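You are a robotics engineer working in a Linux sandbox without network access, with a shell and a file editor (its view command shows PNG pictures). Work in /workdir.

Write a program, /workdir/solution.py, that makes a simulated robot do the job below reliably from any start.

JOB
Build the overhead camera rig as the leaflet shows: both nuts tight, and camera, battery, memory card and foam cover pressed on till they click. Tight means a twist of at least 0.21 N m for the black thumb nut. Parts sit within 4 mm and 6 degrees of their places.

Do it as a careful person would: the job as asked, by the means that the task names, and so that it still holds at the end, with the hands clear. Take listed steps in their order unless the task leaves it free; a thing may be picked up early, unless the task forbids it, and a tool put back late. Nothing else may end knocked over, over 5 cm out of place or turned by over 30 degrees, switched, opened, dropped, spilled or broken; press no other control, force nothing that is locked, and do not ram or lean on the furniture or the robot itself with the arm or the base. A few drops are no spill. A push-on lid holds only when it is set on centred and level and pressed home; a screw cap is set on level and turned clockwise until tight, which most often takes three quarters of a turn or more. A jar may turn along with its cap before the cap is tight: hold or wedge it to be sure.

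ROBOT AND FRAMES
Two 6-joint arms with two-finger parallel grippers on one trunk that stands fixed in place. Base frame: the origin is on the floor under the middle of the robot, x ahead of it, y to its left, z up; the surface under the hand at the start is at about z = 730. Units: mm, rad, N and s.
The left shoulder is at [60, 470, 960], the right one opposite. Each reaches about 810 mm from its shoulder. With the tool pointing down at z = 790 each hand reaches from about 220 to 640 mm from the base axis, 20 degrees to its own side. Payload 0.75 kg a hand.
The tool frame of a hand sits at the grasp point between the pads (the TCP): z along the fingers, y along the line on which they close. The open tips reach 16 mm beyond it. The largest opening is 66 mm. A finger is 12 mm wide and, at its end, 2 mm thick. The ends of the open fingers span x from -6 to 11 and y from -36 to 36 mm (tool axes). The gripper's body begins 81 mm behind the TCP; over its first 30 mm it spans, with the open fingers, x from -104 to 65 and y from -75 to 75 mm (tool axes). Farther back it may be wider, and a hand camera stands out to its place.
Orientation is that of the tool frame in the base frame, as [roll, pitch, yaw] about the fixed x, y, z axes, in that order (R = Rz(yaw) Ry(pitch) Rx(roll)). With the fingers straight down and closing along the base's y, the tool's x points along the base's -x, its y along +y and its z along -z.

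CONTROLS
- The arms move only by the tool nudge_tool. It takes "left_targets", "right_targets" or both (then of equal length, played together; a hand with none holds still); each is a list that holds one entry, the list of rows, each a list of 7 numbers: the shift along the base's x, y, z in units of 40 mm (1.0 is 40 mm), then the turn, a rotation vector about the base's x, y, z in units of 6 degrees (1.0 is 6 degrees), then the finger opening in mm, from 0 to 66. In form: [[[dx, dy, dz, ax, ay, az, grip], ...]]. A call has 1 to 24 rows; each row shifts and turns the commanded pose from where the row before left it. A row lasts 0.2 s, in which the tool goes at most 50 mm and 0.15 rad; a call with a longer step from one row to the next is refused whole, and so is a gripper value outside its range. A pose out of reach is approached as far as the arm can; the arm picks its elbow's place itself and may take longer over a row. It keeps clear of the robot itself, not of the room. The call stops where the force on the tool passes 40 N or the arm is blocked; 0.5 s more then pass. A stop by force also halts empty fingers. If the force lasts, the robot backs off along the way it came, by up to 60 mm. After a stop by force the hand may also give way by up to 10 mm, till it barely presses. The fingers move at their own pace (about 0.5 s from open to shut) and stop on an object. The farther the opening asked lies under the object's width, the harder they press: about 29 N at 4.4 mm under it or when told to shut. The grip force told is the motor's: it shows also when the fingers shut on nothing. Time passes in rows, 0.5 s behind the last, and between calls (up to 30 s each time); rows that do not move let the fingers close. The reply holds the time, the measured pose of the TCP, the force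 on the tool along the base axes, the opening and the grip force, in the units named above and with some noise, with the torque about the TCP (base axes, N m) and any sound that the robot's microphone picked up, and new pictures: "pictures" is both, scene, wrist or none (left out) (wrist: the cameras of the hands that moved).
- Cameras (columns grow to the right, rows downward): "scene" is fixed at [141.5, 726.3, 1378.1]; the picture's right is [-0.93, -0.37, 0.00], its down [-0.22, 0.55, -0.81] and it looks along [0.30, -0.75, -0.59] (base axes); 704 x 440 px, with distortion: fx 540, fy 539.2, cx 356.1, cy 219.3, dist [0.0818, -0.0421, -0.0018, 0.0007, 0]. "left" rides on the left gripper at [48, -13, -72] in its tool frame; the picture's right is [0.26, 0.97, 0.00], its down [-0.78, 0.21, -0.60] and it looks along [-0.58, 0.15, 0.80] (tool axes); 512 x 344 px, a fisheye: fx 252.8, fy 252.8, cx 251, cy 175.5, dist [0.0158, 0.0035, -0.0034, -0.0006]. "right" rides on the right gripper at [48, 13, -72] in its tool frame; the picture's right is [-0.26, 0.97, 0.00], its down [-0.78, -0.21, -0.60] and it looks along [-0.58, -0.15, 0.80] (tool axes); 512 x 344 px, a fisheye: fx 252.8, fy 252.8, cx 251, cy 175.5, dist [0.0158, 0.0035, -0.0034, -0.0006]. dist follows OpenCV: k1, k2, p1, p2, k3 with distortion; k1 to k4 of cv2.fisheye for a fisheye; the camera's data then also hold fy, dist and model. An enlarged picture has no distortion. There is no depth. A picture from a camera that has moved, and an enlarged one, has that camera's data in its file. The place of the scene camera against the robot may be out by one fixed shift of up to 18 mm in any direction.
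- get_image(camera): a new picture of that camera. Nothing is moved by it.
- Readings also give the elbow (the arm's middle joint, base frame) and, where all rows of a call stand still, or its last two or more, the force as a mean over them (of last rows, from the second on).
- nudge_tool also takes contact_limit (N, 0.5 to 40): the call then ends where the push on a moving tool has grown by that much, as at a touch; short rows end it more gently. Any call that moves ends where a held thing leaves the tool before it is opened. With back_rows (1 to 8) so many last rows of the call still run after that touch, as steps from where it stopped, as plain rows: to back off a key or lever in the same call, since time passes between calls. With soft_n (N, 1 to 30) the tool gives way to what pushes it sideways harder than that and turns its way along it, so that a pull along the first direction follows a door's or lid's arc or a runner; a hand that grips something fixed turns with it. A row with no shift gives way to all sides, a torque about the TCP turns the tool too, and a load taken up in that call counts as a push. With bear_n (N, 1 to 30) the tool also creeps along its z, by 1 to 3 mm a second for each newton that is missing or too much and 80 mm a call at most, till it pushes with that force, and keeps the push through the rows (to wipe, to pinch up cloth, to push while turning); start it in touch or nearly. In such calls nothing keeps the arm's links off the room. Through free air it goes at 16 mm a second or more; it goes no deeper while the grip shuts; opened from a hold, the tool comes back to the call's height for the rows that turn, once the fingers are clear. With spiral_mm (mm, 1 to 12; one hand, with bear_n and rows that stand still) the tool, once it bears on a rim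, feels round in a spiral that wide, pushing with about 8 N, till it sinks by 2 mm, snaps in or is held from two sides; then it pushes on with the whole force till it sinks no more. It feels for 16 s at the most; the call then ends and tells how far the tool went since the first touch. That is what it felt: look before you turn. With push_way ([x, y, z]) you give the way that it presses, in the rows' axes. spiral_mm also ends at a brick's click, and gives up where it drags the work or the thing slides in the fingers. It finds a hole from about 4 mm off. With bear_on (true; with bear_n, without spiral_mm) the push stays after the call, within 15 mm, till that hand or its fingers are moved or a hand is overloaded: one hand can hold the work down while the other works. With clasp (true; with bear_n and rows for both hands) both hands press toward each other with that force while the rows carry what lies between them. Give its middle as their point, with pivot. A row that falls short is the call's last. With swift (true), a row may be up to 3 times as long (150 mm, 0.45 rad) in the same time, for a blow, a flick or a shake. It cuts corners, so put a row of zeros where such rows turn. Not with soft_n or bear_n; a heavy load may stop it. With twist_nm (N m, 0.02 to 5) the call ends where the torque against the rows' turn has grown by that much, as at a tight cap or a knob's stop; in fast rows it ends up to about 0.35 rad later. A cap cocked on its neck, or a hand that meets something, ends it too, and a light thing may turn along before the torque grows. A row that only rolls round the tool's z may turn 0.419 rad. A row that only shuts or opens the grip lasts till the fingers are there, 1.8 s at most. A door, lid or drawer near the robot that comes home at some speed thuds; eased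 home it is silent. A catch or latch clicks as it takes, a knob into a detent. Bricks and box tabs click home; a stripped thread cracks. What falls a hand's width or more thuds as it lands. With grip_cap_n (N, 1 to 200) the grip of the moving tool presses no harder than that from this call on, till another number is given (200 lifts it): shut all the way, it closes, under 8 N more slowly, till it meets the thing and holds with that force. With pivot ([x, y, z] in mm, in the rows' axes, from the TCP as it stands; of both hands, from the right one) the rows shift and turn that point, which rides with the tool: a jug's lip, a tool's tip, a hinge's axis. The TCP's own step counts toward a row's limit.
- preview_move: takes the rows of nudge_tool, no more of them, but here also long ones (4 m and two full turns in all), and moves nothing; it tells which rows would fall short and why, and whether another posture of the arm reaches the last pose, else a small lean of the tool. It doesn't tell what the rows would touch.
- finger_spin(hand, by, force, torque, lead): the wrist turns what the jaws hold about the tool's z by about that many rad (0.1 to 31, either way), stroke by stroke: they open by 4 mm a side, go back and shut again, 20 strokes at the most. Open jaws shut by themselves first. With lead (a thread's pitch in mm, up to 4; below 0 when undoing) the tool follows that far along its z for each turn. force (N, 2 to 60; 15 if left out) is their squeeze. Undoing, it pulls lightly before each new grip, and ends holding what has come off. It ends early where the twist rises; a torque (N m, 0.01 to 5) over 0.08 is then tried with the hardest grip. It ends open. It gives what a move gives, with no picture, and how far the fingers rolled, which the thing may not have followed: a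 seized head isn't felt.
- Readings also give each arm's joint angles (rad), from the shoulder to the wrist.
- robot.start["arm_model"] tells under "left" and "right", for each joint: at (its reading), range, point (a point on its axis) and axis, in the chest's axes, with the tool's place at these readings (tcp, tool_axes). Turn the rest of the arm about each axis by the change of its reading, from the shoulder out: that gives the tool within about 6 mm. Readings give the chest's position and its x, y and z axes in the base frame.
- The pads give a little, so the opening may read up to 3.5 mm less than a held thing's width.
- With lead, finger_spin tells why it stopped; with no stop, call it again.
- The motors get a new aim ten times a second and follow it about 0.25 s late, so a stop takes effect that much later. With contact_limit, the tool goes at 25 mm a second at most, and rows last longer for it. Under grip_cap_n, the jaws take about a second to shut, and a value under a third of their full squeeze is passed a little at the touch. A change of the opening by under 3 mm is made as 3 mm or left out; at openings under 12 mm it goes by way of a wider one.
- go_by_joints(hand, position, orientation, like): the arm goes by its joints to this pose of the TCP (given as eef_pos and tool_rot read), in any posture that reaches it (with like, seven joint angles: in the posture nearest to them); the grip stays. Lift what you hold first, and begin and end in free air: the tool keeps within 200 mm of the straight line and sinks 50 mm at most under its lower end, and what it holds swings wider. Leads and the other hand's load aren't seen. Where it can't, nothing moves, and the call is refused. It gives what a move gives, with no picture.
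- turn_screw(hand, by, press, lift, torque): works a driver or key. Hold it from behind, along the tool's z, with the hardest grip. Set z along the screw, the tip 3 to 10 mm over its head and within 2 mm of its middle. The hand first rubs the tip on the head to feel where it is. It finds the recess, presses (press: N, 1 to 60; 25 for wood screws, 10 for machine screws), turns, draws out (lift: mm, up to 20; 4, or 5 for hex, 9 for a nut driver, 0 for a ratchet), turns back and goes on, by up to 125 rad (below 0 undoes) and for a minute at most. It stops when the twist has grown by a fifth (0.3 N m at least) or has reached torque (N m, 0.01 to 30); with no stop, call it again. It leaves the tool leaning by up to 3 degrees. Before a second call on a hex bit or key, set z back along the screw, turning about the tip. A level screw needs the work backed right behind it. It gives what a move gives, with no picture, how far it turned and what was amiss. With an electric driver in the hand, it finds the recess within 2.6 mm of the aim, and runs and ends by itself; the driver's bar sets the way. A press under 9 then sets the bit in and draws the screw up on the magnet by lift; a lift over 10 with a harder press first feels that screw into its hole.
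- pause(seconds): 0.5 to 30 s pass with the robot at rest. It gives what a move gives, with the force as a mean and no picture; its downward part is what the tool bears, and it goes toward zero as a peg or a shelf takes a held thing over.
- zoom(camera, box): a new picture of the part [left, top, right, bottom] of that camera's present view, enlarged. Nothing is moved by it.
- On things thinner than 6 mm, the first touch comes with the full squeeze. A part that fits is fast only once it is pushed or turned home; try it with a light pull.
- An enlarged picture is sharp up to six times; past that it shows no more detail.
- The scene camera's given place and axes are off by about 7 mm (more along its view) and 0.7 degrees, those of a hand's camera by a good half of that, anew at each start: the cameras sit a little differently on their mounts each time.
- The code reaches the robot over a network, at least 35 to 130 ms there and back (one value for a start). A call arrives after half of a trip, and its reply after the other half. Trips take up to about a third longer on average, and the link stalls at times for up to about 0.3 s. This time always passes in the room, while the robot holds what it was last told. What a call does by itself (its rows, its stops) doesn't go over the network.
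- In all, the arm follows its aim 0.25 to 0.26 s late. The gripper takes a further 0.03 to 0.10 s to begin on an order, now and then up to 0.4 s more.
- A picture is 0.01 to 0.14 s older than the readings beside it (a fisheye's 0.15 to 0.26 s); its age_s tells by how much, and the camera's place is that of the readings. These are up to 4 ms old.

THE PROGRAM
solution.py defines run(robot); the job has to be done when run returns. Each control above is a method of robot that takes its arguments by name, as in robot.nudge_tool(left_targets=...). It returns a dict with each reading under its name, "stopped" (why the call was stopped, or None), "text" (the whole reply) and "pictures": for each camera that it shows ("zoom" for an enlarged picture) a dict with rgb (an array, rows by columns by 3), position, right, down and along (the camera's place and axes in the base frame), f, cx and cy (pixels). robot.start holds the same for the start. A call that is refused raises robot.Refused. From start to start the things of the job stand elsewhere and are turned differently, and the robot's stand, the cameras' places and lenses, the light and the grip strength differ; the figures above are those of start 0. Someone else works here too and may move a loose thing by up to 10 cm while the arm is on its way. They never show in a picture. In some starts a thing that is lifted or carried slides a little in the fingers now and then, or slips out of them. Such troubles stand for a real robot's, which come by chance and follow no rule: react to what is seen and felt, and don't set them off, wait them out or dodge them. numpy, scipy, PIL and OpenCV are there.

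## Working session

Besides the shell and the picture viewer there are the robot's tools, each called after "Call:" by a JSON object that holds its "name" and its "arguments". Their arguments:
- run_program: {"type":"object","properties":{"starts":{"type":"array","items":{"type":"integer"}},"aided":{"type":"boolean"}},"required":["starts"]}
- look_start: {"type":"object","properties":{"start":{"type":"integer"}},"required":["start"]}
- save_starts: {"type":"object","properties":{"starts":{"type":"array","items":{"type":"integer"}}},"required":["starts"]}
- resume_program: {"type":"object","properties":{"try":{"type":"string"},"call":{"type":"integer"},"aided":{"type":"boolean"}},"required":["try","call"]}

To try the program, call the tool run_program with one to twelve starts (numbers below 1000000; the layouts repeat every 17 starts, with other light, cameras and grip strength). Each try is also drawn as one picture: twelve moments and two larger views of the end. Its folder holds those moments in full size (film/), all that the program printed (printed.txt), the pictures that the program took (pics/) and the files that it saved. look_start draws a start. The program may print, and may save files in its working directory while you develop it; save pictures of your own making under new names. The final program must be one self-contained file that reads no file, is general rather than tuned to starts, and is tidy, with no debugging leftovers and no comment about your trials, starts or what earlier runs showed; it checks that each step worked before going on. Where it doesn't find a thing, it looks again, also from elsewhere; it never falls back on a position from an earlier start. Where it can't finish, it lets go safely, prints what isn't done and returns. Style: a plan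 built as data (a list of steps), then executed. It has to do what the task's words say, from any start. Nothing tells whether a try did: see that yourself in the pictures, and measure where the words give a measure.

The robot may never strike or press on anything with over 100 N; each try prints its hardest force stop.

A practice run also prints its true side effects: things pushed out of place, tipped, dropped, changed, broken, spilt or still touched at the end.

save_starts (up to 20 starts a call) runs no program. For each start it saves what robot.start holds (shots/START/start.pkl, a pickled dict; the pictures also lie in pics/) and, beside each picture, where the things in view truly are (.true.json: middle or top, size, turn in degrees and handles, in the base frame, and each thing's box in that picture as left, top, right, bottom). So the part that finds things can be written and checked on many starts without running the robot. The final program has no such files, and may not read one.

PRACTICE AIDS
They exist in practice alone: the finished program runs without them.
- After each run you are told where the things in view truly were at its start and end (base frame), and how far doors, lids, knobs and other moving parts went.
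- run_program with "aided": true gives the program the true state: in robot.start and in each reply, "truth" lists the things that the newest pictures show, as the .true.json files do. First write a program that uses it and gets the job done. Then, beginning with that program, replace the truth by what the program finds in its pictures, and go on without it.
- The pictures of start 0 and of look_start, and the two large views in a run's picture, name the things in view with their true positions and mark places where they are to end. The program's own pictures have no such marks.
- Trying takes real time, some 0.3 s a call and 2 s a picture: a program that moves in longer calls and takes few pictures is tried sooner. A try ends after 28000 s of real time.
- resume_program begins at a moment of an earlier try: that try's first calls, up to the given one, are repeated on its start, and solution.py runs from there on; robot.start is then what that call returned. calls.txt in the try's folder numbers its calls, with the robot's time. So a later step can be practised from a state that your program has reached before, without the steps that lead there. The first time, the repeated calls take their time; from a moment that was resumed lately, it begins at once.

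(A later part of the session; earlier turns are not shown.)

```bash
cd /workdir && wc -l src/* && cat opt.json
```

```text
    87 src/a_geom.py
   138 src/b_mesh.py
   247 src/c_pic.py
   186 src/d_parts.py
   122 src/e_belief.py
   259 src/f_hand.py
   104 src/g_cell.py
    94 src/h_look.py
   161 src/i_route.py
   229 src/j_find.py
   214 src/k_plan.py
   239 src/m_skill.py
   324 src/n_fit.py
    25 src/y_steps.py
    28 src/z_run.py
  2457 total
{"until": 21}
```

```bash
cd /workdir && cat src/j_find.py
```

```text
# ---------------------------------------------------------------- finding things

HALF_BOARD = BOARD.size[:2] / 2
BRIDGE_ON_BOARD = shift(-95, 0, 14)
SEARCHED = np.array([span(-200, 270, -520, 520, -12, 40)])
SURE_FIT, CLEAR_FIT = 0.55, 0.65
# For the left hand, and mirrored for the right: a place on the board, the way to look at it, and from how far.
BEARINGS = [((0, 0), (1, -0.5, -2), 380), ((40, 0), (0, -1, -1.5), 380), ((-50, 0), (0, 0, -1), 400),
            ((0, 40), (1, 0, -1), 380), ((60, -40), (0.5, -0.5, -1), 420), ((-40, 0), (0.5, 0.3, -1), 340)]
SURVEY = [((20, 100), (1, 0, -1), 400), ((-110, 200), (0, 0, -1), 330), ((20, 330), (0.5, 0, -1), 330)]
SEARCH_SPOTS = np.array([(x, y) for y in (380, -380, 190, -190, 0) for x in (-110, 80)], float)


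def let_down(kind, T, half, drop):
    """A pose on the plane of a slab's top let down on the slab, beside it or across its edge; and whether it is level."""
    centre, corners = carry(T, kind.shape.centre)[:2], carry(T, kind.blocks).reshape(-1, 3)
    i = np.argmax(np.abs(centre) - half)
    outward = np.eye(3)[i] * np.sign(centre[i])
    beyond = corners[corners[:, 2] < corners[:, 2].min() + 2] @ outward - half[i]
    over = abs(centre[i]) - half[i]
    if over < 0:
        return T, over < -8
    if beyond.min() > 0:
        return shift(z=-drop) @ T, beyond.min() > 4
    edge = pose(outward * half[i])
    tip = rotation(np.cross((0, 0, 1), outward) * np.arcsin(drop / max(beyond.max(), 30)))
    return edge @ pose(R=tip) @ inv(edge) @ T, False


class Finder(Traveller):
    """Searches pictures for things whose places are not known."""

    def __init__(self, robot):
        super().__init__(robot)
        self.bridge, self.foot = [self.add(name, kind) for name, kind in LOOSE][:2]
        self.probe = Frame(self.belief)

    def laid(self, kind, T):
        """A pose on the board's plane let down on the foot's plate, the board or the table; and whether it is level."""
        if self.foot.built and kind is not FOOT:
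            plate = upright(inv(self.board.T) @ self.foot.T)
            on_plate, level = let_down(kind, inv(plate) @ T, FOOT.size[:2] / 2, PLATE)
            if carry(on_plate, kind.shape.centre)[2] > carry(T, kind.shape.centre)[2] - PLATE + 1.5:
                return shift(z=PLATE) @ plate @ on_plate, level
        return let_down(kind, T, HALF_BOARD, BOARD_Z - TABLE_Z)

    def lay(self, frame, kind, T, mm, leans):
        """Believe that a part's frame lies within so many mm of this pose on the board's plane, or leans on something there."""
        T, level = self.laid(kind, T)
        T, loose = self.board.T @ shift(z=10 * leans) @ T, 12 if leans else 0.3 if level else 5
        frame.put(None, T, (mm, mm, loose + 0.1), (loose, loose, mm), axes=SAME, about=carry(T, kind.shape.centre))

    def patches(self, hand, picture, thing):
        """How well each pixel has the thing's colour, and which pixels show a ground where nothing known stands."""
        view, foot = inv(hand.camera.T) @ self.board.T, carry(inv(hand.camera.T), self.foot.blocks)
        sought = [t for t in self.things if t.rides_on(thing)]
        plate = picture.cover(foot[:1]) & ~picture.cover(np.r_[foot[1:], self.screen(picture, hand, sought + [self.foot])], 3)
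        free = ~picture.cover(self.screen(picture, hand, sought), 3)
        if self.surveyed:
            free &= picture.cover(carry(view, SEARCHED)) & ~picture.cover(carry(view, ROUND_BOARD[::2]))
        tint = picture.tint(thing.kind.colour, free & picture.cover(carry(view, BOARD.blocks[:1])))
        if self.foot.built and thing is not self.foot and plate.any():
            tint[plate] *= picture.stands_out(plate)
            free |= plate
        return tint * free, free

    def guesses(self, hand, picture, thing, rests):
        """Poses on the board's plane at which the thing's outline fits a patch of its colour, the best first."""
        kind, view = thing.kind, inv(hand.camera.T) @ self.board.T
        eye, tint = inv(view), self.patches(hand, picture, thing)[0]

        def under(pixel, T):
            ray = eye[:3, :3] @ picture.rays(pixel)
            centre = carry(self.laid(kind, T)[0], kind.shape.centre)
            return shift(*(eye[:3, 3] + ray * (centre[2] - eye[2, 3]) / min(ray[2], -0.1) - centre)[:2]) @ T

        scale = picture.f * -eye[2, 2] / eye[2, 3]
        density = cv2.GaussianBlur(cv2.resize(tint, None, fx=0.25, fy=0.25, interpolation=cv2.INTER_AREA),
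                                   (0, 0), max(scale * np.sort(kind.size)[1] / 13, 1))
        peaks = np.argwhere((density > 0.25) & (density >= cv2.dilate(density, np.ones((7, 7)))))
        peaks = peaks[np.argsort(-density[peaks[:, 0], peaks[:, 1]])[:5], ::-1] * 4.0 + 1.5
        found, wide = [], cv2.dilate(tint, None, iterations=3)
        for peak, rest in itertools.product(peaks, rests):
            for T in kind.headings(rest, 600 / scale / norm((rest[:3, :3] @ kind.size)[:2])):
                T = under(peak, under(peak, T))
                for fit in picture.slide(kind.shape, view @ self.laid(kind, T)[0], scale * (0.3 * kind.size.max() + 5), 1):
                    score = fit.score * (0.4 + 0.6 * picture.sample(wide, picture.project(fit.points)).mean())
                    found.append((score, under(picture.project(carry(fit.T, kind.shape.centre)), T)))
        best = []
        for score, T in sorted(found, key=lambda guess: -guess[0]):
            if len(best) < 6 and score > 0.2 and all(norm(gap(T, other) * (1, 1, 1, 30, 30, 30)) > 12 for other in best):
                best.append(T)
        before = inv(self.board.T) @ thing.T
        return [max(T @ kind.alike, key=lambda turned: (turned * before)[:3, :3].sum()) for T in best]

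    def judge(self, hand, picture, thing, guesses, tumbled):
        """Fit the thing from each guess: how well its edges, its silhouette and its colour agree, the guess, the fit,
        and whether it leans on something; the best first."""
        shape, (tint, free) = thing.kind.shape, self.patches(hand, picture, thing)
        judged = []
        for (T, start), leans in itertools.product(guesses, (False, True) if tumbled else [False]):
            self.lay(self.probe, thing.kind, T, 6, leans)
            prior, spread = inv(hand.camera.T) @ self.probe.T, self.belief.spread(self.probe, hand.camera)
            fit = picture.settle(shape, prior if start is None else start, prior, spread, 8)
            fit = picture.polish(shape, fit, prior, spread) if fit.score > 0.35 - 0.1 * leans else fit
            inner = picture.cover(carry(fit.T, shape.triangles))
            near, far = (cv2.dilate(inner.astype(np.uint8), None, iterations=n) > 0 for n in (3, 8))
            shown = (inner & free).sum() / (inner.sum() + 1) * picture.inside(picture.project(carry(fit.T, shape.points))).mean()
            if shown > 0.6 and len(fit.points):
                rim = picture.sample(cv2.erode(np.float32(inner), None, iterations=2), picture.project(fit.points)) < 0.9
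                colour = tint[inner & free].mean() - tint[far & ~near].mean()
                bonus = picture.mark_bonus(thing.kind, fit.T) - TWIN_MARGIN * (T[2, 2] < 0.9) - 0.15 * leans
                judged.append((np.average(fit.matches, weights=1 + 2 * rim) + 0.3 * (colour + shown - 1.7) + bonus, T, fit, leans))
        return sorted(judged, key=lambda entry: -entry[0])

    def search(self, hand, picture, thing, tumbled):
        """Look for the thing all over a wide picture, and make sure of it in an enlarged one."""
        rests = thing.kind.steady if tumbled or thing.kind is FOAM else thing.kind.steady[:1]
        judged = self.judge(hand, picture, thing, [(T, None) for T in self.guesses(hand, picture, thing, rests)], tumbled)
        if not judged or judged[0][0] < SURE_FIT - 0.1:
            return False
        place = judged[0][2].T
        close = self.snap(hand, np.concatenate([carry(hand.camera.T @ place @ twin, thing.kind.shape.corners)
                                                for twin in (SAME, *thing.kind.twins)]))
        guesses = [(T, fit.T) for worth, T, fit, _ in judged[:4] if worth > judged[0][0] - 0.2]
        judged = self.judge(hand, close, thing, guesses + [guesses[0] @ twin for twin in thing.kind.twins], tumbled)
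        if not judged or judged[0][0] < (SURE_FIT if hand.bearings else CLEAR_FIT):
            return False
        _, T, fit, leans = judged[0]
        self.lay(thing, thing.kind, T, 60, leans)
        self.accept(hand, thing, fit)
        thing.known, thing.sightings = True, thing.sightings + 1
        return True

    def lay_out_kit(self):
        """The bridge's props tell where the board is, and the board where to look for the racks."""
        T = upright(self.bridge.T) @ inv(BRIDGE_ON_BOARD)
        self.board.put(None, shift(z=BOARD_Z - T[2, 3]) @ T, (40, 40, 0.3), (0.1, 0.1, 10))
        self.belief.update(self.board, self.bridge, inv(BRIDGE_ON_BOARD), np.diag([4, 4, 4, 1e5, 1e5, 1e5]), 0, 0)
        self.board.known = self.surveyed = True
        for name, kind, place, contents in RACKS:
            rack = self.add(name, kind)
            rack.put(self.board, self.board.T @ place, (5, 5, 0.3), (0.2, 0.2, 2))
            rack.known = True
            for part_name, part_kind, slot in contents:
                part = self.add(part_name, part_kind)
                part.put(rack, rack.T @ slot, (0.6, 0.6, 0.5), (0.8, 0.8, 1.5))
                part.known, part.sightings = True, 1

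    def overview(self, hand, spot, direction, distance):
        """A wide picture of a spot on the board, given as for the left hand; None if there is no place to take it from."""
        mirror = np.array([1, hand.sign, 1])
        q = self.viewpoint(hand, carry(self.board.T, (*spot, 0) * mirror), distance, facing(direction * mirror), self.things)
        if q is not None:
            hand.grip = hand.grip if hand.holds else WIDEST
            self.travel(hand, q)
            return self.snap(hand)

    def take_bearings(self, hand, *view):
        """Learn how the arm's readings are off from a picture of the bridge and the foot, if they fit it clearly."""
        picture, seen = self.overview(hand, *view), False
        for thing in (self.bridge, self.foot) if picture else ():
            if thing.known:
                seen |= bool(self.sight(hand, picture, thing, CLEAR_FIT))
            elif thing is self.bridge or self.surveyed:
                seen |= self.search(hand, picture, thing, False)
            if self.bridge.known and not self.surveyed:
                self.lay_out_kit()
        hand.bearings += seen and self.foot.known

    def scan(self, hand, *view, tumbled=False):
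        """Take a wide picture of a place: sight the known things in it, and search it for the others."""
        picture, absent = self.overview(hand, *view), set()
        if picture is None:
            return
        for thing in sorted(self.things, key=lambda thing: thing not in (self.bridge, self.foot)):
            if thing.known and not any(thing.rides_on(h) for h in self.hands):
                thing.sightings += bool(self.sight(hand, picture, thing, SURE_FIT))
        for thing in self.things:
            if not (thing.known or thing.kind in absent or self.search(hand, picture, thing, tumbled)):
                absent.add(thing.kind)

    def survey(self):
        """Calibrate the arms on the big parts, and find everything else."""
        for hand in self.hands:
            self.set_grip(hand, 24, 3)
            self.check_mount(hand)
            hand.grip = WIDEST
        for view, hand in itertools.product(BEARINGS, self.hands):
            if hand.bearings < 2:
                self.take_bearings(hand, *view)
        if not all(hand.bearings for hand in self.hands):
            raise Trouble('the bridge and the foot do not show clearly')
        for view, hand in itertools.product(SURVEY, self.hands):
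            self.scan(hand, *view)
        for thing in self.things:
            if thing.kind.colour == 'brown' and not thing.sightings:
                thing.known = False
        for thing in self.things:
            if not self.find(thing):
                raise Trouble('the %s is nowhere to be seen' % thing.name)

    def outlook(self, x, y, distance):
        """The free hand nearest to a spot on the board, and a view of that spot from a chance direction."""
        hand = min(self.hands, key=lambda hand: (bool(hand.holds or hand.way_out), -y * hand.sign))
        return hand, (x, y * hand.sign), (*self.chance.uniform(-0.5, 0.5, 2) + (0.4, -0.3), -1), distance

    def find(self, thing):
        """Search for a thing from ever other places, first round where it was last believed to be; True once it is known."""
        spots = list(SEARCH_SPOTS)
        if thing.sightings:
            last = np.clip(carry(inv(self.board.T), thing.centre)[:2], -HALF_BOARD, HALF_BOARD)
            spots = sorted(spots + [last, last], key=lambda spot: norm(spot - last))
        for x, y in spots:
            if not thing.known:
                self.scan(*self.outlook(x, y, 300), tumbled=thing.sightings + self.setbacks > 0)
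        return thing.known

    def relocate(self, thing):
        """Make sure of the place of a rack or of the foot; True if it has been moved, with all that stands in it."""
        before = thing.T
        for _ in range(4):
            hand, *view = self.outlook(*(inv(self.board.T) @ before)[:2, 3], 280 + 0.4 * thing.kind.size.max())
            picture = self.overview(hand, *view)
            if picture and (self.sight(hand, picture, thing, SURE_FIT) or self.search(hand, picture, thing, False)):
                break
        return norm(gap(before, thing.T) * (1, 1, 1, 100, 100, 100)) > 5
```

```bash
cd /workdir && cat src/n_fit.py src/y_steps.py src/z_run.py
```

```text
# ---------------------------------------------------------------- putting parts in

HOVER, SEATED = 12.0, 4.5
BEST_PLACE = (495, -45)
THREAD, PITCH, TEST_STROKE = 7.0, 1.25, 45
# Twists in N m: one at which a nut may have come down, and the 0.21 that is asked for with the arm's friction on top.
SNUG, TIGHT = 0.2, 0.29


def footing(bases):
    """The frame in which a part's place is given: its base, or the line from one post's top to the other's."""
    if len(bases) == 1:
        return bases[0].T
    left, right = (carry(base.T, (0, 0, POST_LENGTH)) for base in bases)
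    return pose((left + right) / 2) @ turn('z', np.degrees(np.arctan2(right[0] - left[0], left[1] - right[1])))


class Seat:
    """Where a held part is to go: a pose on its bases, reached along their upright axis."""

    def __init__(self, step, bases, thing, hold):
        self.step, self.bases, self.thing, self.hand = step, bases, thing, hold.hand
        self.local = pose(step.place[:3, 3], (inv(footing(bases)) @ hold.T)[:3, :3])
        self.drift = np.zeros(2)
        self.ends = np.array([(0, s * POST_Y, 0) for s in SIDES] if len(bases) > 1 else [(0, 0, 0)], float)

    def pose(self, height=0.0):
        return footing(self.bases) @ shift(z=height) @ self.local

    def tool(self, height):
        return shift(*self.drift) @ self.pose(height) @ inv(self.thing.local)

    @property
    def height(self):
        return (inv(self.pose()) @ self.thing.T)[2, 3]

    @property
    def mouths(self):
        """Where the part first meets its bases."""
        return carry(self.pose(self.step.depth), self.ends)

    def error(self):
        """How far the part's ends are off their axes, and how far it is turned, in degrees."""
        off = inv(self.pose()) @ self.thing.T
        return (norm((carry(off, self.ends) - self.ends)[:, :2], 1).max(),
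                lean_of(off) if self.thing.kind.round else np.degrees(norm(rotvec(off))))


class Fitter(Handler):
    """Lines parts up by sight and slides them home by feel."""

    def __init__(self, robot):
        super().__init__(robot)
        self.built, self.last = {}, None

    def bases(self, step):
        return [self.built[name] for name in step.bases]

    def post_watch(self, seat, hold):
        """Bring the free hand's camera to see the mouth from across the holding hand's view."""
        hand, eye = seat.hand, self.other(seat.hand)
        mouth = min(seat.mouths, key=lambda point: norm(point - eye.shoulder))
        view = unit((mouth - hand.camera.T[:3, 3]) * (1, 1, 0))
        path = hand.blocks_at(hold.q, WIDEST).reshape(-1, 8, 3)
        q = self.viewpoint(eye, mouth + (0, 0, 4), 170, lambda cameras: 1.5 * np.abs(cameras[:, :3, 2] @ view)
                           + 2 * np.abs(cameras[:, 2, 2] + 0.35), (seat.thing, *seat.bases), path)
        if q is None:
            return self.park(eye)
        eye.grip = WIDEST
        self.travel(eye, q)
        return eye

    def watch(self, seat, eye):
        """Sight the part and its bases from both hands."""
        things, seen = [seat.thing, *seat.bases], []
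        for hand, mouth in itertools.product(filter(None, (seat.hand, eye)), seat.mouths):
            near = [t for t in self.things if t.built and t not in things and norm(t.centre - mouth) < 130]
            points = np.r_[around(mouth, 32), around(seat.hand.T[:3, 3], 22)]
            seen.append(self.look(hand, things + near, points))
        for thing, results in zip(things, zip(*seen)):
            if False in results and True not in results:
                thing.doubt(1.5, 1.5)
                if thing.built:
                    self.foot.doubt((4, 4, 0), (0, 0, 1.5))
                    self.relocate(self.foot)
                raise Trouble('the %s is not as it was thought to be' % thing.name)

    def line_up(self, seat, eye):
        """Hold the part square over the mouth, a little above it."""
        step, seat.drift = seat.step, np.zeros(2)
        for k, height in enumerate((7, 5, 3.5, 3, 3, 3)):
            self.glide({seat.hand: seat.tool(step.depth + height)}, 6)
            if k < 2:
                self.watch(seat, eye)
            mm, degrees = seat.error()
            if k > 0 and mm < 0.5 * step.leeway and degrees < 1:
                return

    def lowest(self, seat):
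        """How low the part can be brought before the fingers, once open, would touch something."""
        hand, heights = seat.hand, np.arange(seat.step.short + GRIP_ERROR, -3.1, -1)
        tools = np.array([seat.tool(height) for height in heights])
        room = clearance(spread_blocks(tools, finger_blocks(opening_for(hand.hold.width))), self.obstacles())
        return heights[np.minimum.accumulate(room) > 0.5].min(initial=heights[0])

    def wiggle(self, seat):
        """Bear lightly on the part where it sticks and move it round in a spiral; True if it sinks."""
        hand, stuck = seat.hand, seat.height
        push = np.array([0, 0, -3.5]), seat.pose(stuck)[:3, 3]
        turns = np.arange(7) * 2 * np.pi / 7
        for radius in (1.5, 2.7, 4):
            self.lead(hand, hand.q, [shift(radius * np.cos(a), radius * np.sin(a)) @ seat.tool(stuck) for a in turns]
                      + [seat.tool(stuck)], push=push)
            if seat.height < stuck - 2:
                return True
        return False

    def slide_in(self, seat):
        """Lower the part, by small steps at the mouth, and wiggle it where it sticks; True if it gets far enough."""
        hand, step = seat.hand, seat.step
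        q, height, snags = hand.q, seat.height, 0
        low = self.lowest(seat)
        enough = max(low, 0) + step.catch
        while height > low and (step.finish == 'rest' or seat.height > enough):
            height = max(height - (3.5 if height > step.depth - 10 else 20), low)
            q = self.lead(hand, q, [seat.tool(height)])
            if seat.height < step.depth - 8:
                seat.drift = 0.6 * (seat.thing.T - seat.pose(seat.height))[:2, 3]
            if seat.height > enough and (seat.height > height + 4 or height == low):
                snags += 1
                if snags > 3 or not self.wiggle(seat):
                    return False
                q, height = hand.q, seat.height
        return seat.height < enough

    def press_home(self, seat):
        """Push straight down, ever harder, till the part clicks."""
        hand, trim, calm = seat.hand, np.zeros(3), seat.hand.force * (1, 1, 0)
        direction = unit(np.r_[0.005 * (seat.bases[0].T[:2, 3] - seat.pose()[:2, 3]), -1])
        try:
            for newtons in range(6, 32, 3):
                if self.clicked:
                    break
                q = hand.line(seat.tool(seat.height), 99)[-1]
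                self.play({hand: [hand.command(q, (newtons * direction + trim, seat.thing.centre))]}, 3)
                trim += 0.4 * (newtons * direction + hand.force - 0.5 * calm) * (1, 1, 0.5)
        except Stopped:
            pass
        hand.way = np.zeros(6)
        self.play({hand: [hand.command(hand.q, (3 * direction, seat.thing.centre))]}, 1)
        return self.clicked

    def stroke(self, seat, hold, height, angles, degrees, wait, **limits):
        """Move the hand round the nut between two angles, by so many degrees a row, after some rows for the fingers."""
        angles = np.r_[angles[:1] * wait, np.linspace(*angles, int(np.ptp(angles) / degrees) + 2)[1:]]
        self.lead(seat.hand, seat.hand.q, seat.pose(height) @ turn('z', angles) @ hold.grasp, 40, **limits)

    def twist(self, seat, hold, height, start, end, testing):
        """Grip the nut and turn it; gives the angle reached and the twist borne, SNUG if the stroke went astray."""
        hand, axis = seat.hand, seat.pose(height)
        hand.grip = hold.width - 8
        try:
            self.stroke(seat, hold, height - 1.5, [start, end], 4 if testing else 8, 3, twist_nm=1.0)
        except Stopped:
            return yaw_of(inv(axis) @ hand.T @ inv(hold.grasp)), SNUG
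        if not hand.gripping:
            raise Trouble('the fingers did not shut on the %s' % seat.thing.name)
        astray = norm((hand.T @ inv(hold.grasp) - axis)[:2, 3]) > 6
        return end, max(hand.moment[2] + np.cross((hand.T - axis)[:3, 3], hand.force)[2] / 1000, SNUG * astray)

    def tighten(self, step):
        """Screw a nut down by long strokes, then by short ones till it is seen to be down and has twice been tight.
        The strokes end at chance angles, since the twist that the fingers pass on varies with the nut's facets."""
        bases = self.bases(step)
        nut = next(thing for thing in self.things if thing.kind is step.kind and thing.parent is bases[0])
        hold = self.turning_hold(nut, footing(bases) @ step.place, THREAD)
        if hold is NO_HOLD:
            raise Trouble('no way is seen to turn the %s' % nut.name)
        hand, seat, (first, last) = hold.hand, Seat(step, bases, nut, hold), self.swing(hold, nut)
        self.park(self.other(hand))
        self.approach(hold._replace(T=seat.pose(seat.height)), nut)
        hand.way_out.insert(0, hand.T)
        height, start, testing, tight = np.clip(seat.height, 0, THREAD), 0, False, 0
        for count in range(10 + int(10 * 360 / max(first - last, 20))):
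            end = max(start - TEST_STROKE, last) if testing else last
            end += self.chance.uniform(0, min((start - end) / 2.5, 20))
            height = max(height - 0.9 * PITCH * (start - end) / 360, 0)
            end, borne = self.twist(seat, hold, height, start, end, testing)
            testing, tight = borne >= SNUG, tight + (borne > TIGHT)
            start, hand.grip = min(first, TEST_STROKE / 2) if testing else first, hold.width + 12
            if testing:
                self.set_grip(hand, hand.grip)
            self.stroke(seat, hold, height, [end, start], 8, 1)
            hand.learn(hand.q - 2 * STILL * hand.way)
            nut.put(bases[0], seat.pose(height), (0.3, 0.3, 1.5), 0.5)
            if count % 6 == 0 or tight > 1:
                self.watch(seat, None)
                if tight > 1 and seat.height < 3:
                    nut.put(bases[0], seat.pose(), 0.4, 0.5)
                    self.unsettle(bases)
                    self.built[step.name] = nut
                    return self.back_out(hand)
                height, tight = np.clip((height + seat.height) / 2, 0, THREAD), tight * (seat.height < 3)
        raise Trouble('the %s does not get tight' % nut.name)

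    def seen_height(self, thing, base, place, lookers):
        """How high above its place on the base the thing is seen; None if it does not show there."""
        pictures = [(hand, self.snap(hand, carry(place, thing.kind.shape.corners), 20)) for hand in lookers]
        worth = {}
        for height in (0, 8, 16, 24):
            thing.put(base, shift(z=height) @ place, (0.8, 0.8, 2.5), thing.kind.rock)
            fits = filter(None, (self.match(hand, picture, thing) for hand, picture in pictures))
            worth[height] = np.mean([fit.score for fit in fits] or [0]) - 0.1 * (height > 0)
        thing.put(base, shift(z=max(worth, key=worth.get)) @ place, (0.8, 0.8, 2.5), thing.kind.rock)
        seen = []
        for hand, picture in pictures:
            self.sight(hand, picture, base)
            seen.append(self.sight(hand, picture, thing))
        return (inv(base.T) @ thing.T)[2, 3] - (inv(base.T) @ place)[2, 3] if any(seen) else None

    def check_seat(self, step, thing, place, lookers=(), clicked=False):
        """Make sure by sight that a part that no hand holds sits in its place, and note it as built."""
        base = self.bases(step)[0]
        height = self.seen_height(thing, base, base.T @ place, lookers)
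        for hand in () if clicked else self.hands:
            if (height is None or height > SEATED) and self.face(hand, thing):
                height = self.seen_height(thing, base, base.T @ place, [hand])
        if not clicked and height is None:
            self.lose(thing)
            raise Trouble('the %s does not show in its place' % step.name)
        thing.known = True
        if not clicked and (height > SEATED or step.finish == 'click'):
            thing.lift = max(step.depth - height, 0) + HOVER
            raise Trouble('the %s sticks %.0f mm above its place' % (step.name, height))
        thing.put(base, base.T @ place, (0.8, 0.8, 0.4), thing.kind.rock)
        thing.name, thing.built, self.built[step.name] = step.name, True, thing

    def insert(self, step, thing, hold):
        hand = hold.hand
        seat = Seat(step, self.bases(step), thing, hold)
        self.travel(hand, hold.q[-3], hold.q)
        eye = self.post_watch(seat, hold)
        for _ in range(5):
            self.confirm_hold(hand, eye)
            self.watch(seat, eye)
            self.line_up(seat, eye)
            hand.way_out, self.clicked = [seat.tool(step.depth + HOVER)], False
            done = self.slide_in(seat) and (self.press_home(seat) if step.finish == 'click' else self.look(hand, [thing]) != [False])
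            self.unsettle(seat.bases)
            if done:
                break
            self.back_out(hand)
        else:
            raise Trouble('the %s does not go in' % thing.name)
        thing.put(seat.bases[0], footing(seat.bases) @ step.place, (0.6, 0.6, 4), 1.5)
        place = thing.local
        self.release(hand)
        self.unsettle(seat.bases)
        self.check_seat(step, thing, place, list(filter(None, (hand, eye))), step.finish == 'click')

    def unsettle(self, bases):
        """A touch may have shifted the bases in their own seats, and the foot on the board."""
        self.foot.doubt((1, 1, 0), (0, 0, 0.4))
        for base in bases:
            while base is not self.foot:
                base.doubt((0.3, 0.3, 0), (0.5, 0.5, 0.8))
                base = base.parent

    def mount(self, step):
        """Bring a part of the step's kind to its place, regrasping it as often as it takes."""
        bases = self.bases(step)
        for moves in range(8):
            spare = [t for t in self.things if t.kind is step.kind and not t.built]
            held = [t for t in spare if t.parent in self.hands]
            missing = [t for t in spare if not self.find(t)]
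            if missing:
                return self.check_seat(step, missing[0], inv(bases[0].T) @ footing(bases) @ step.place)
            seat, rise = shift(z=step.short) @ footing(bases) @ step.place, step.depth + HOVER - step.short
            best = (np.inf,)
            for thing in held or sorted(spare, key=lambda t: (t is not self.last, -t.centre[1])):
                plan = (*self.plan(thing, seat, rise, REGRASP + moves), thing)
                best = min(best, plan, key=lambda plan: plan[0])
                if best[0] < 9:
                    break
            if np.isinf(best[0]):
                break
            _, action, holds, self.last = best
            if action == 'insert':
                return self.insert(step, self.last, *holds)
            skills = {'pick': self.pick, 'pass': self.hand_over, 'set down': self.set_down, 'lay aside': self.lay_aside}
            skills[action](self.last, *holds)
        raise Trouble('no way is seen to bring the %s to its place' % step.name)

    def draw_foot(self):
        """Draw the foot, by both its sockets, some way toward the place that the arms reach best."""
        foot = self.foot
        self.built['foot'], foot.built = foot, True
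        shifts = np.array([shift(-r * np.cos(a), -r * np.sin(a)) for r in (20, 30, 40) for a in np.radians([0, 15, 30, 45])])
        room = clearance(spread_blocks(shifts @ foot.T, FOOT.blocks + (0, 0, 2)), self.obstacles([foot, self.board]))
        gain = norm(foot.T[:2, 3] - BEST_PLACE) - norm((shifts @ foot.T)[:, :2, 3] - BEST_PLACE, 1) - 99 * (room < 8)
        if gain.max() < 15:
            return
        move, holds = shifts[gain.argmax()], []
        for hand in self.hands:
            own = [hold for hold in self.placed(self.grasps(hand, foot), foot, foot.T, 0)
                   if (inv(foot.T) @ hold.T @ hold.grasp)[1, 3] * hand.sign > 0]
            holds.append(cheapest(self.placed(own, foot, move @ foot.T, 0)).before)
        if None in holds:
            return
        for hold in holds:
            self.approach(hold, foot)
        for hold in holds:
            self.shut(hold.hand, foot)
        starts = [hand.T for hand in self.hands]
        self.glide({hand: shift(z=2) @ move @ hand.T for hand in self.hands}, 5, free=False)
        went = np.mean([hand.T[:2, 3] - T[:2, 3] for hand, T in zip(self.hands, starts)], 0)
        foot.local = shift(*went) @ foot.local
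        foot.doubt((3, 3, 0), (0, 0, 1))
        for hand in self.hands:
            self.release(hand)
        for hand in self.hands:
            self.look(hand, [foot])


# ---------------------------------------------------------------- the plan

# A part, what it goes on and where it sits there, how far it slides in, how far off the axis it still finds its way,
# how it is made fast, how far above its seat it may stop sliding, and how far above its seat it is let go.
Step = namedtuple('Step', 'name kind bases place depth leeway finish catch short', defaults=('rest', 4.0, 0.0))

BOTH = (('left', 1), ('right', -1))
PLAN = [
    *[Step(side + ' post', POST, ['foot'], shift(0, s * POST_Y, 10), 45, 2) for side, s in BOTH],
    *[Step(side + ' sleeve', SLEEVE, [side + ' post'], shift(z=45), 169, 3, short=4) for side, s in BOTH],
    *[Step(side + ' light panel', PANEL, [side + ' post'], shift(z=81) @ turn('z', -90 * s), 133, 3, short=4) for side, s in BOTH],
    *[Step(side + ' diffuser', DIFFUSER, [side + ' light panel'], shift(40.3, 0, 3), 47, 1.6, short=12) for side, s in BOTH],
    Step('bridge', BRIDGE, ['left post', 'right post'], SAME, 24, 3),
    *[step for side, s in BOTH for step in (
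        Step(side + ' nut', NUT, [side + ' post'], shift(z=POST_LENGTH + 8 + THREAD), 16 - THREAD, 2),
        Step('tightening of the %s nut' % side, NUT, [side + ' post'], shift(z=POST_LENGTH + 8), 16, 2, 'screw'))],
    Step('lens', LENS, ['bridge'], shift(z=-38), 50, 2, short=7),
    Step('camera', CAMERA, ['lens'], shift(z=55), 8, 1.6, 'click', 5.5),
    Step('memory card', CARD, ['camera'], shift(0, CARD_Y, 26), 16, 1, 'click', 11),
    Step('battery', BATTERY, ['camera'], shift(0, BATTERY_Y, 21), 21, 1, 'click', 17),
    Step('microphone', MIC, ['bridge'], shift(0, MIC_Y, 8), 18, 2),
    Step('foam cover', FOAM, ['microphone'], shift(z=50.5), 25.5, 2, 'click', 18),
]


ATTEMPTS = 12


def carry_out(rig, action, *arguments):
    """Do one step, and after a trouble try it again from a fresh look."""
    for attempt in range(ATTEMPTS):
        try:
            rig.recover(attempt)
            return action(*arguments)
        except (Trouble, rig.robot.Refused) as trouble:
            print('trouble:', trouble)
    raise Lost('the trouble does not end')


def run(robot):
    rig = Fitter(robot)
    try:
        carry_out(rig, rig.survey)
        carry_out(rig, rig.draw_foot)
        for step in PLAN:
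            carry_out(rig, rig.tighten if step.finish == 'screw' else rig.mount, step)
        print('The rig is built.')
    except Lost as reason:
        print('Stopped: %s. Not done: %s.' % (reason, ', '.join(step.name for step in PLAN if step.name not in rig.built)))
    with contextlib.suppress(Lost):
        carry_out(rig, rig.withdraw)
```

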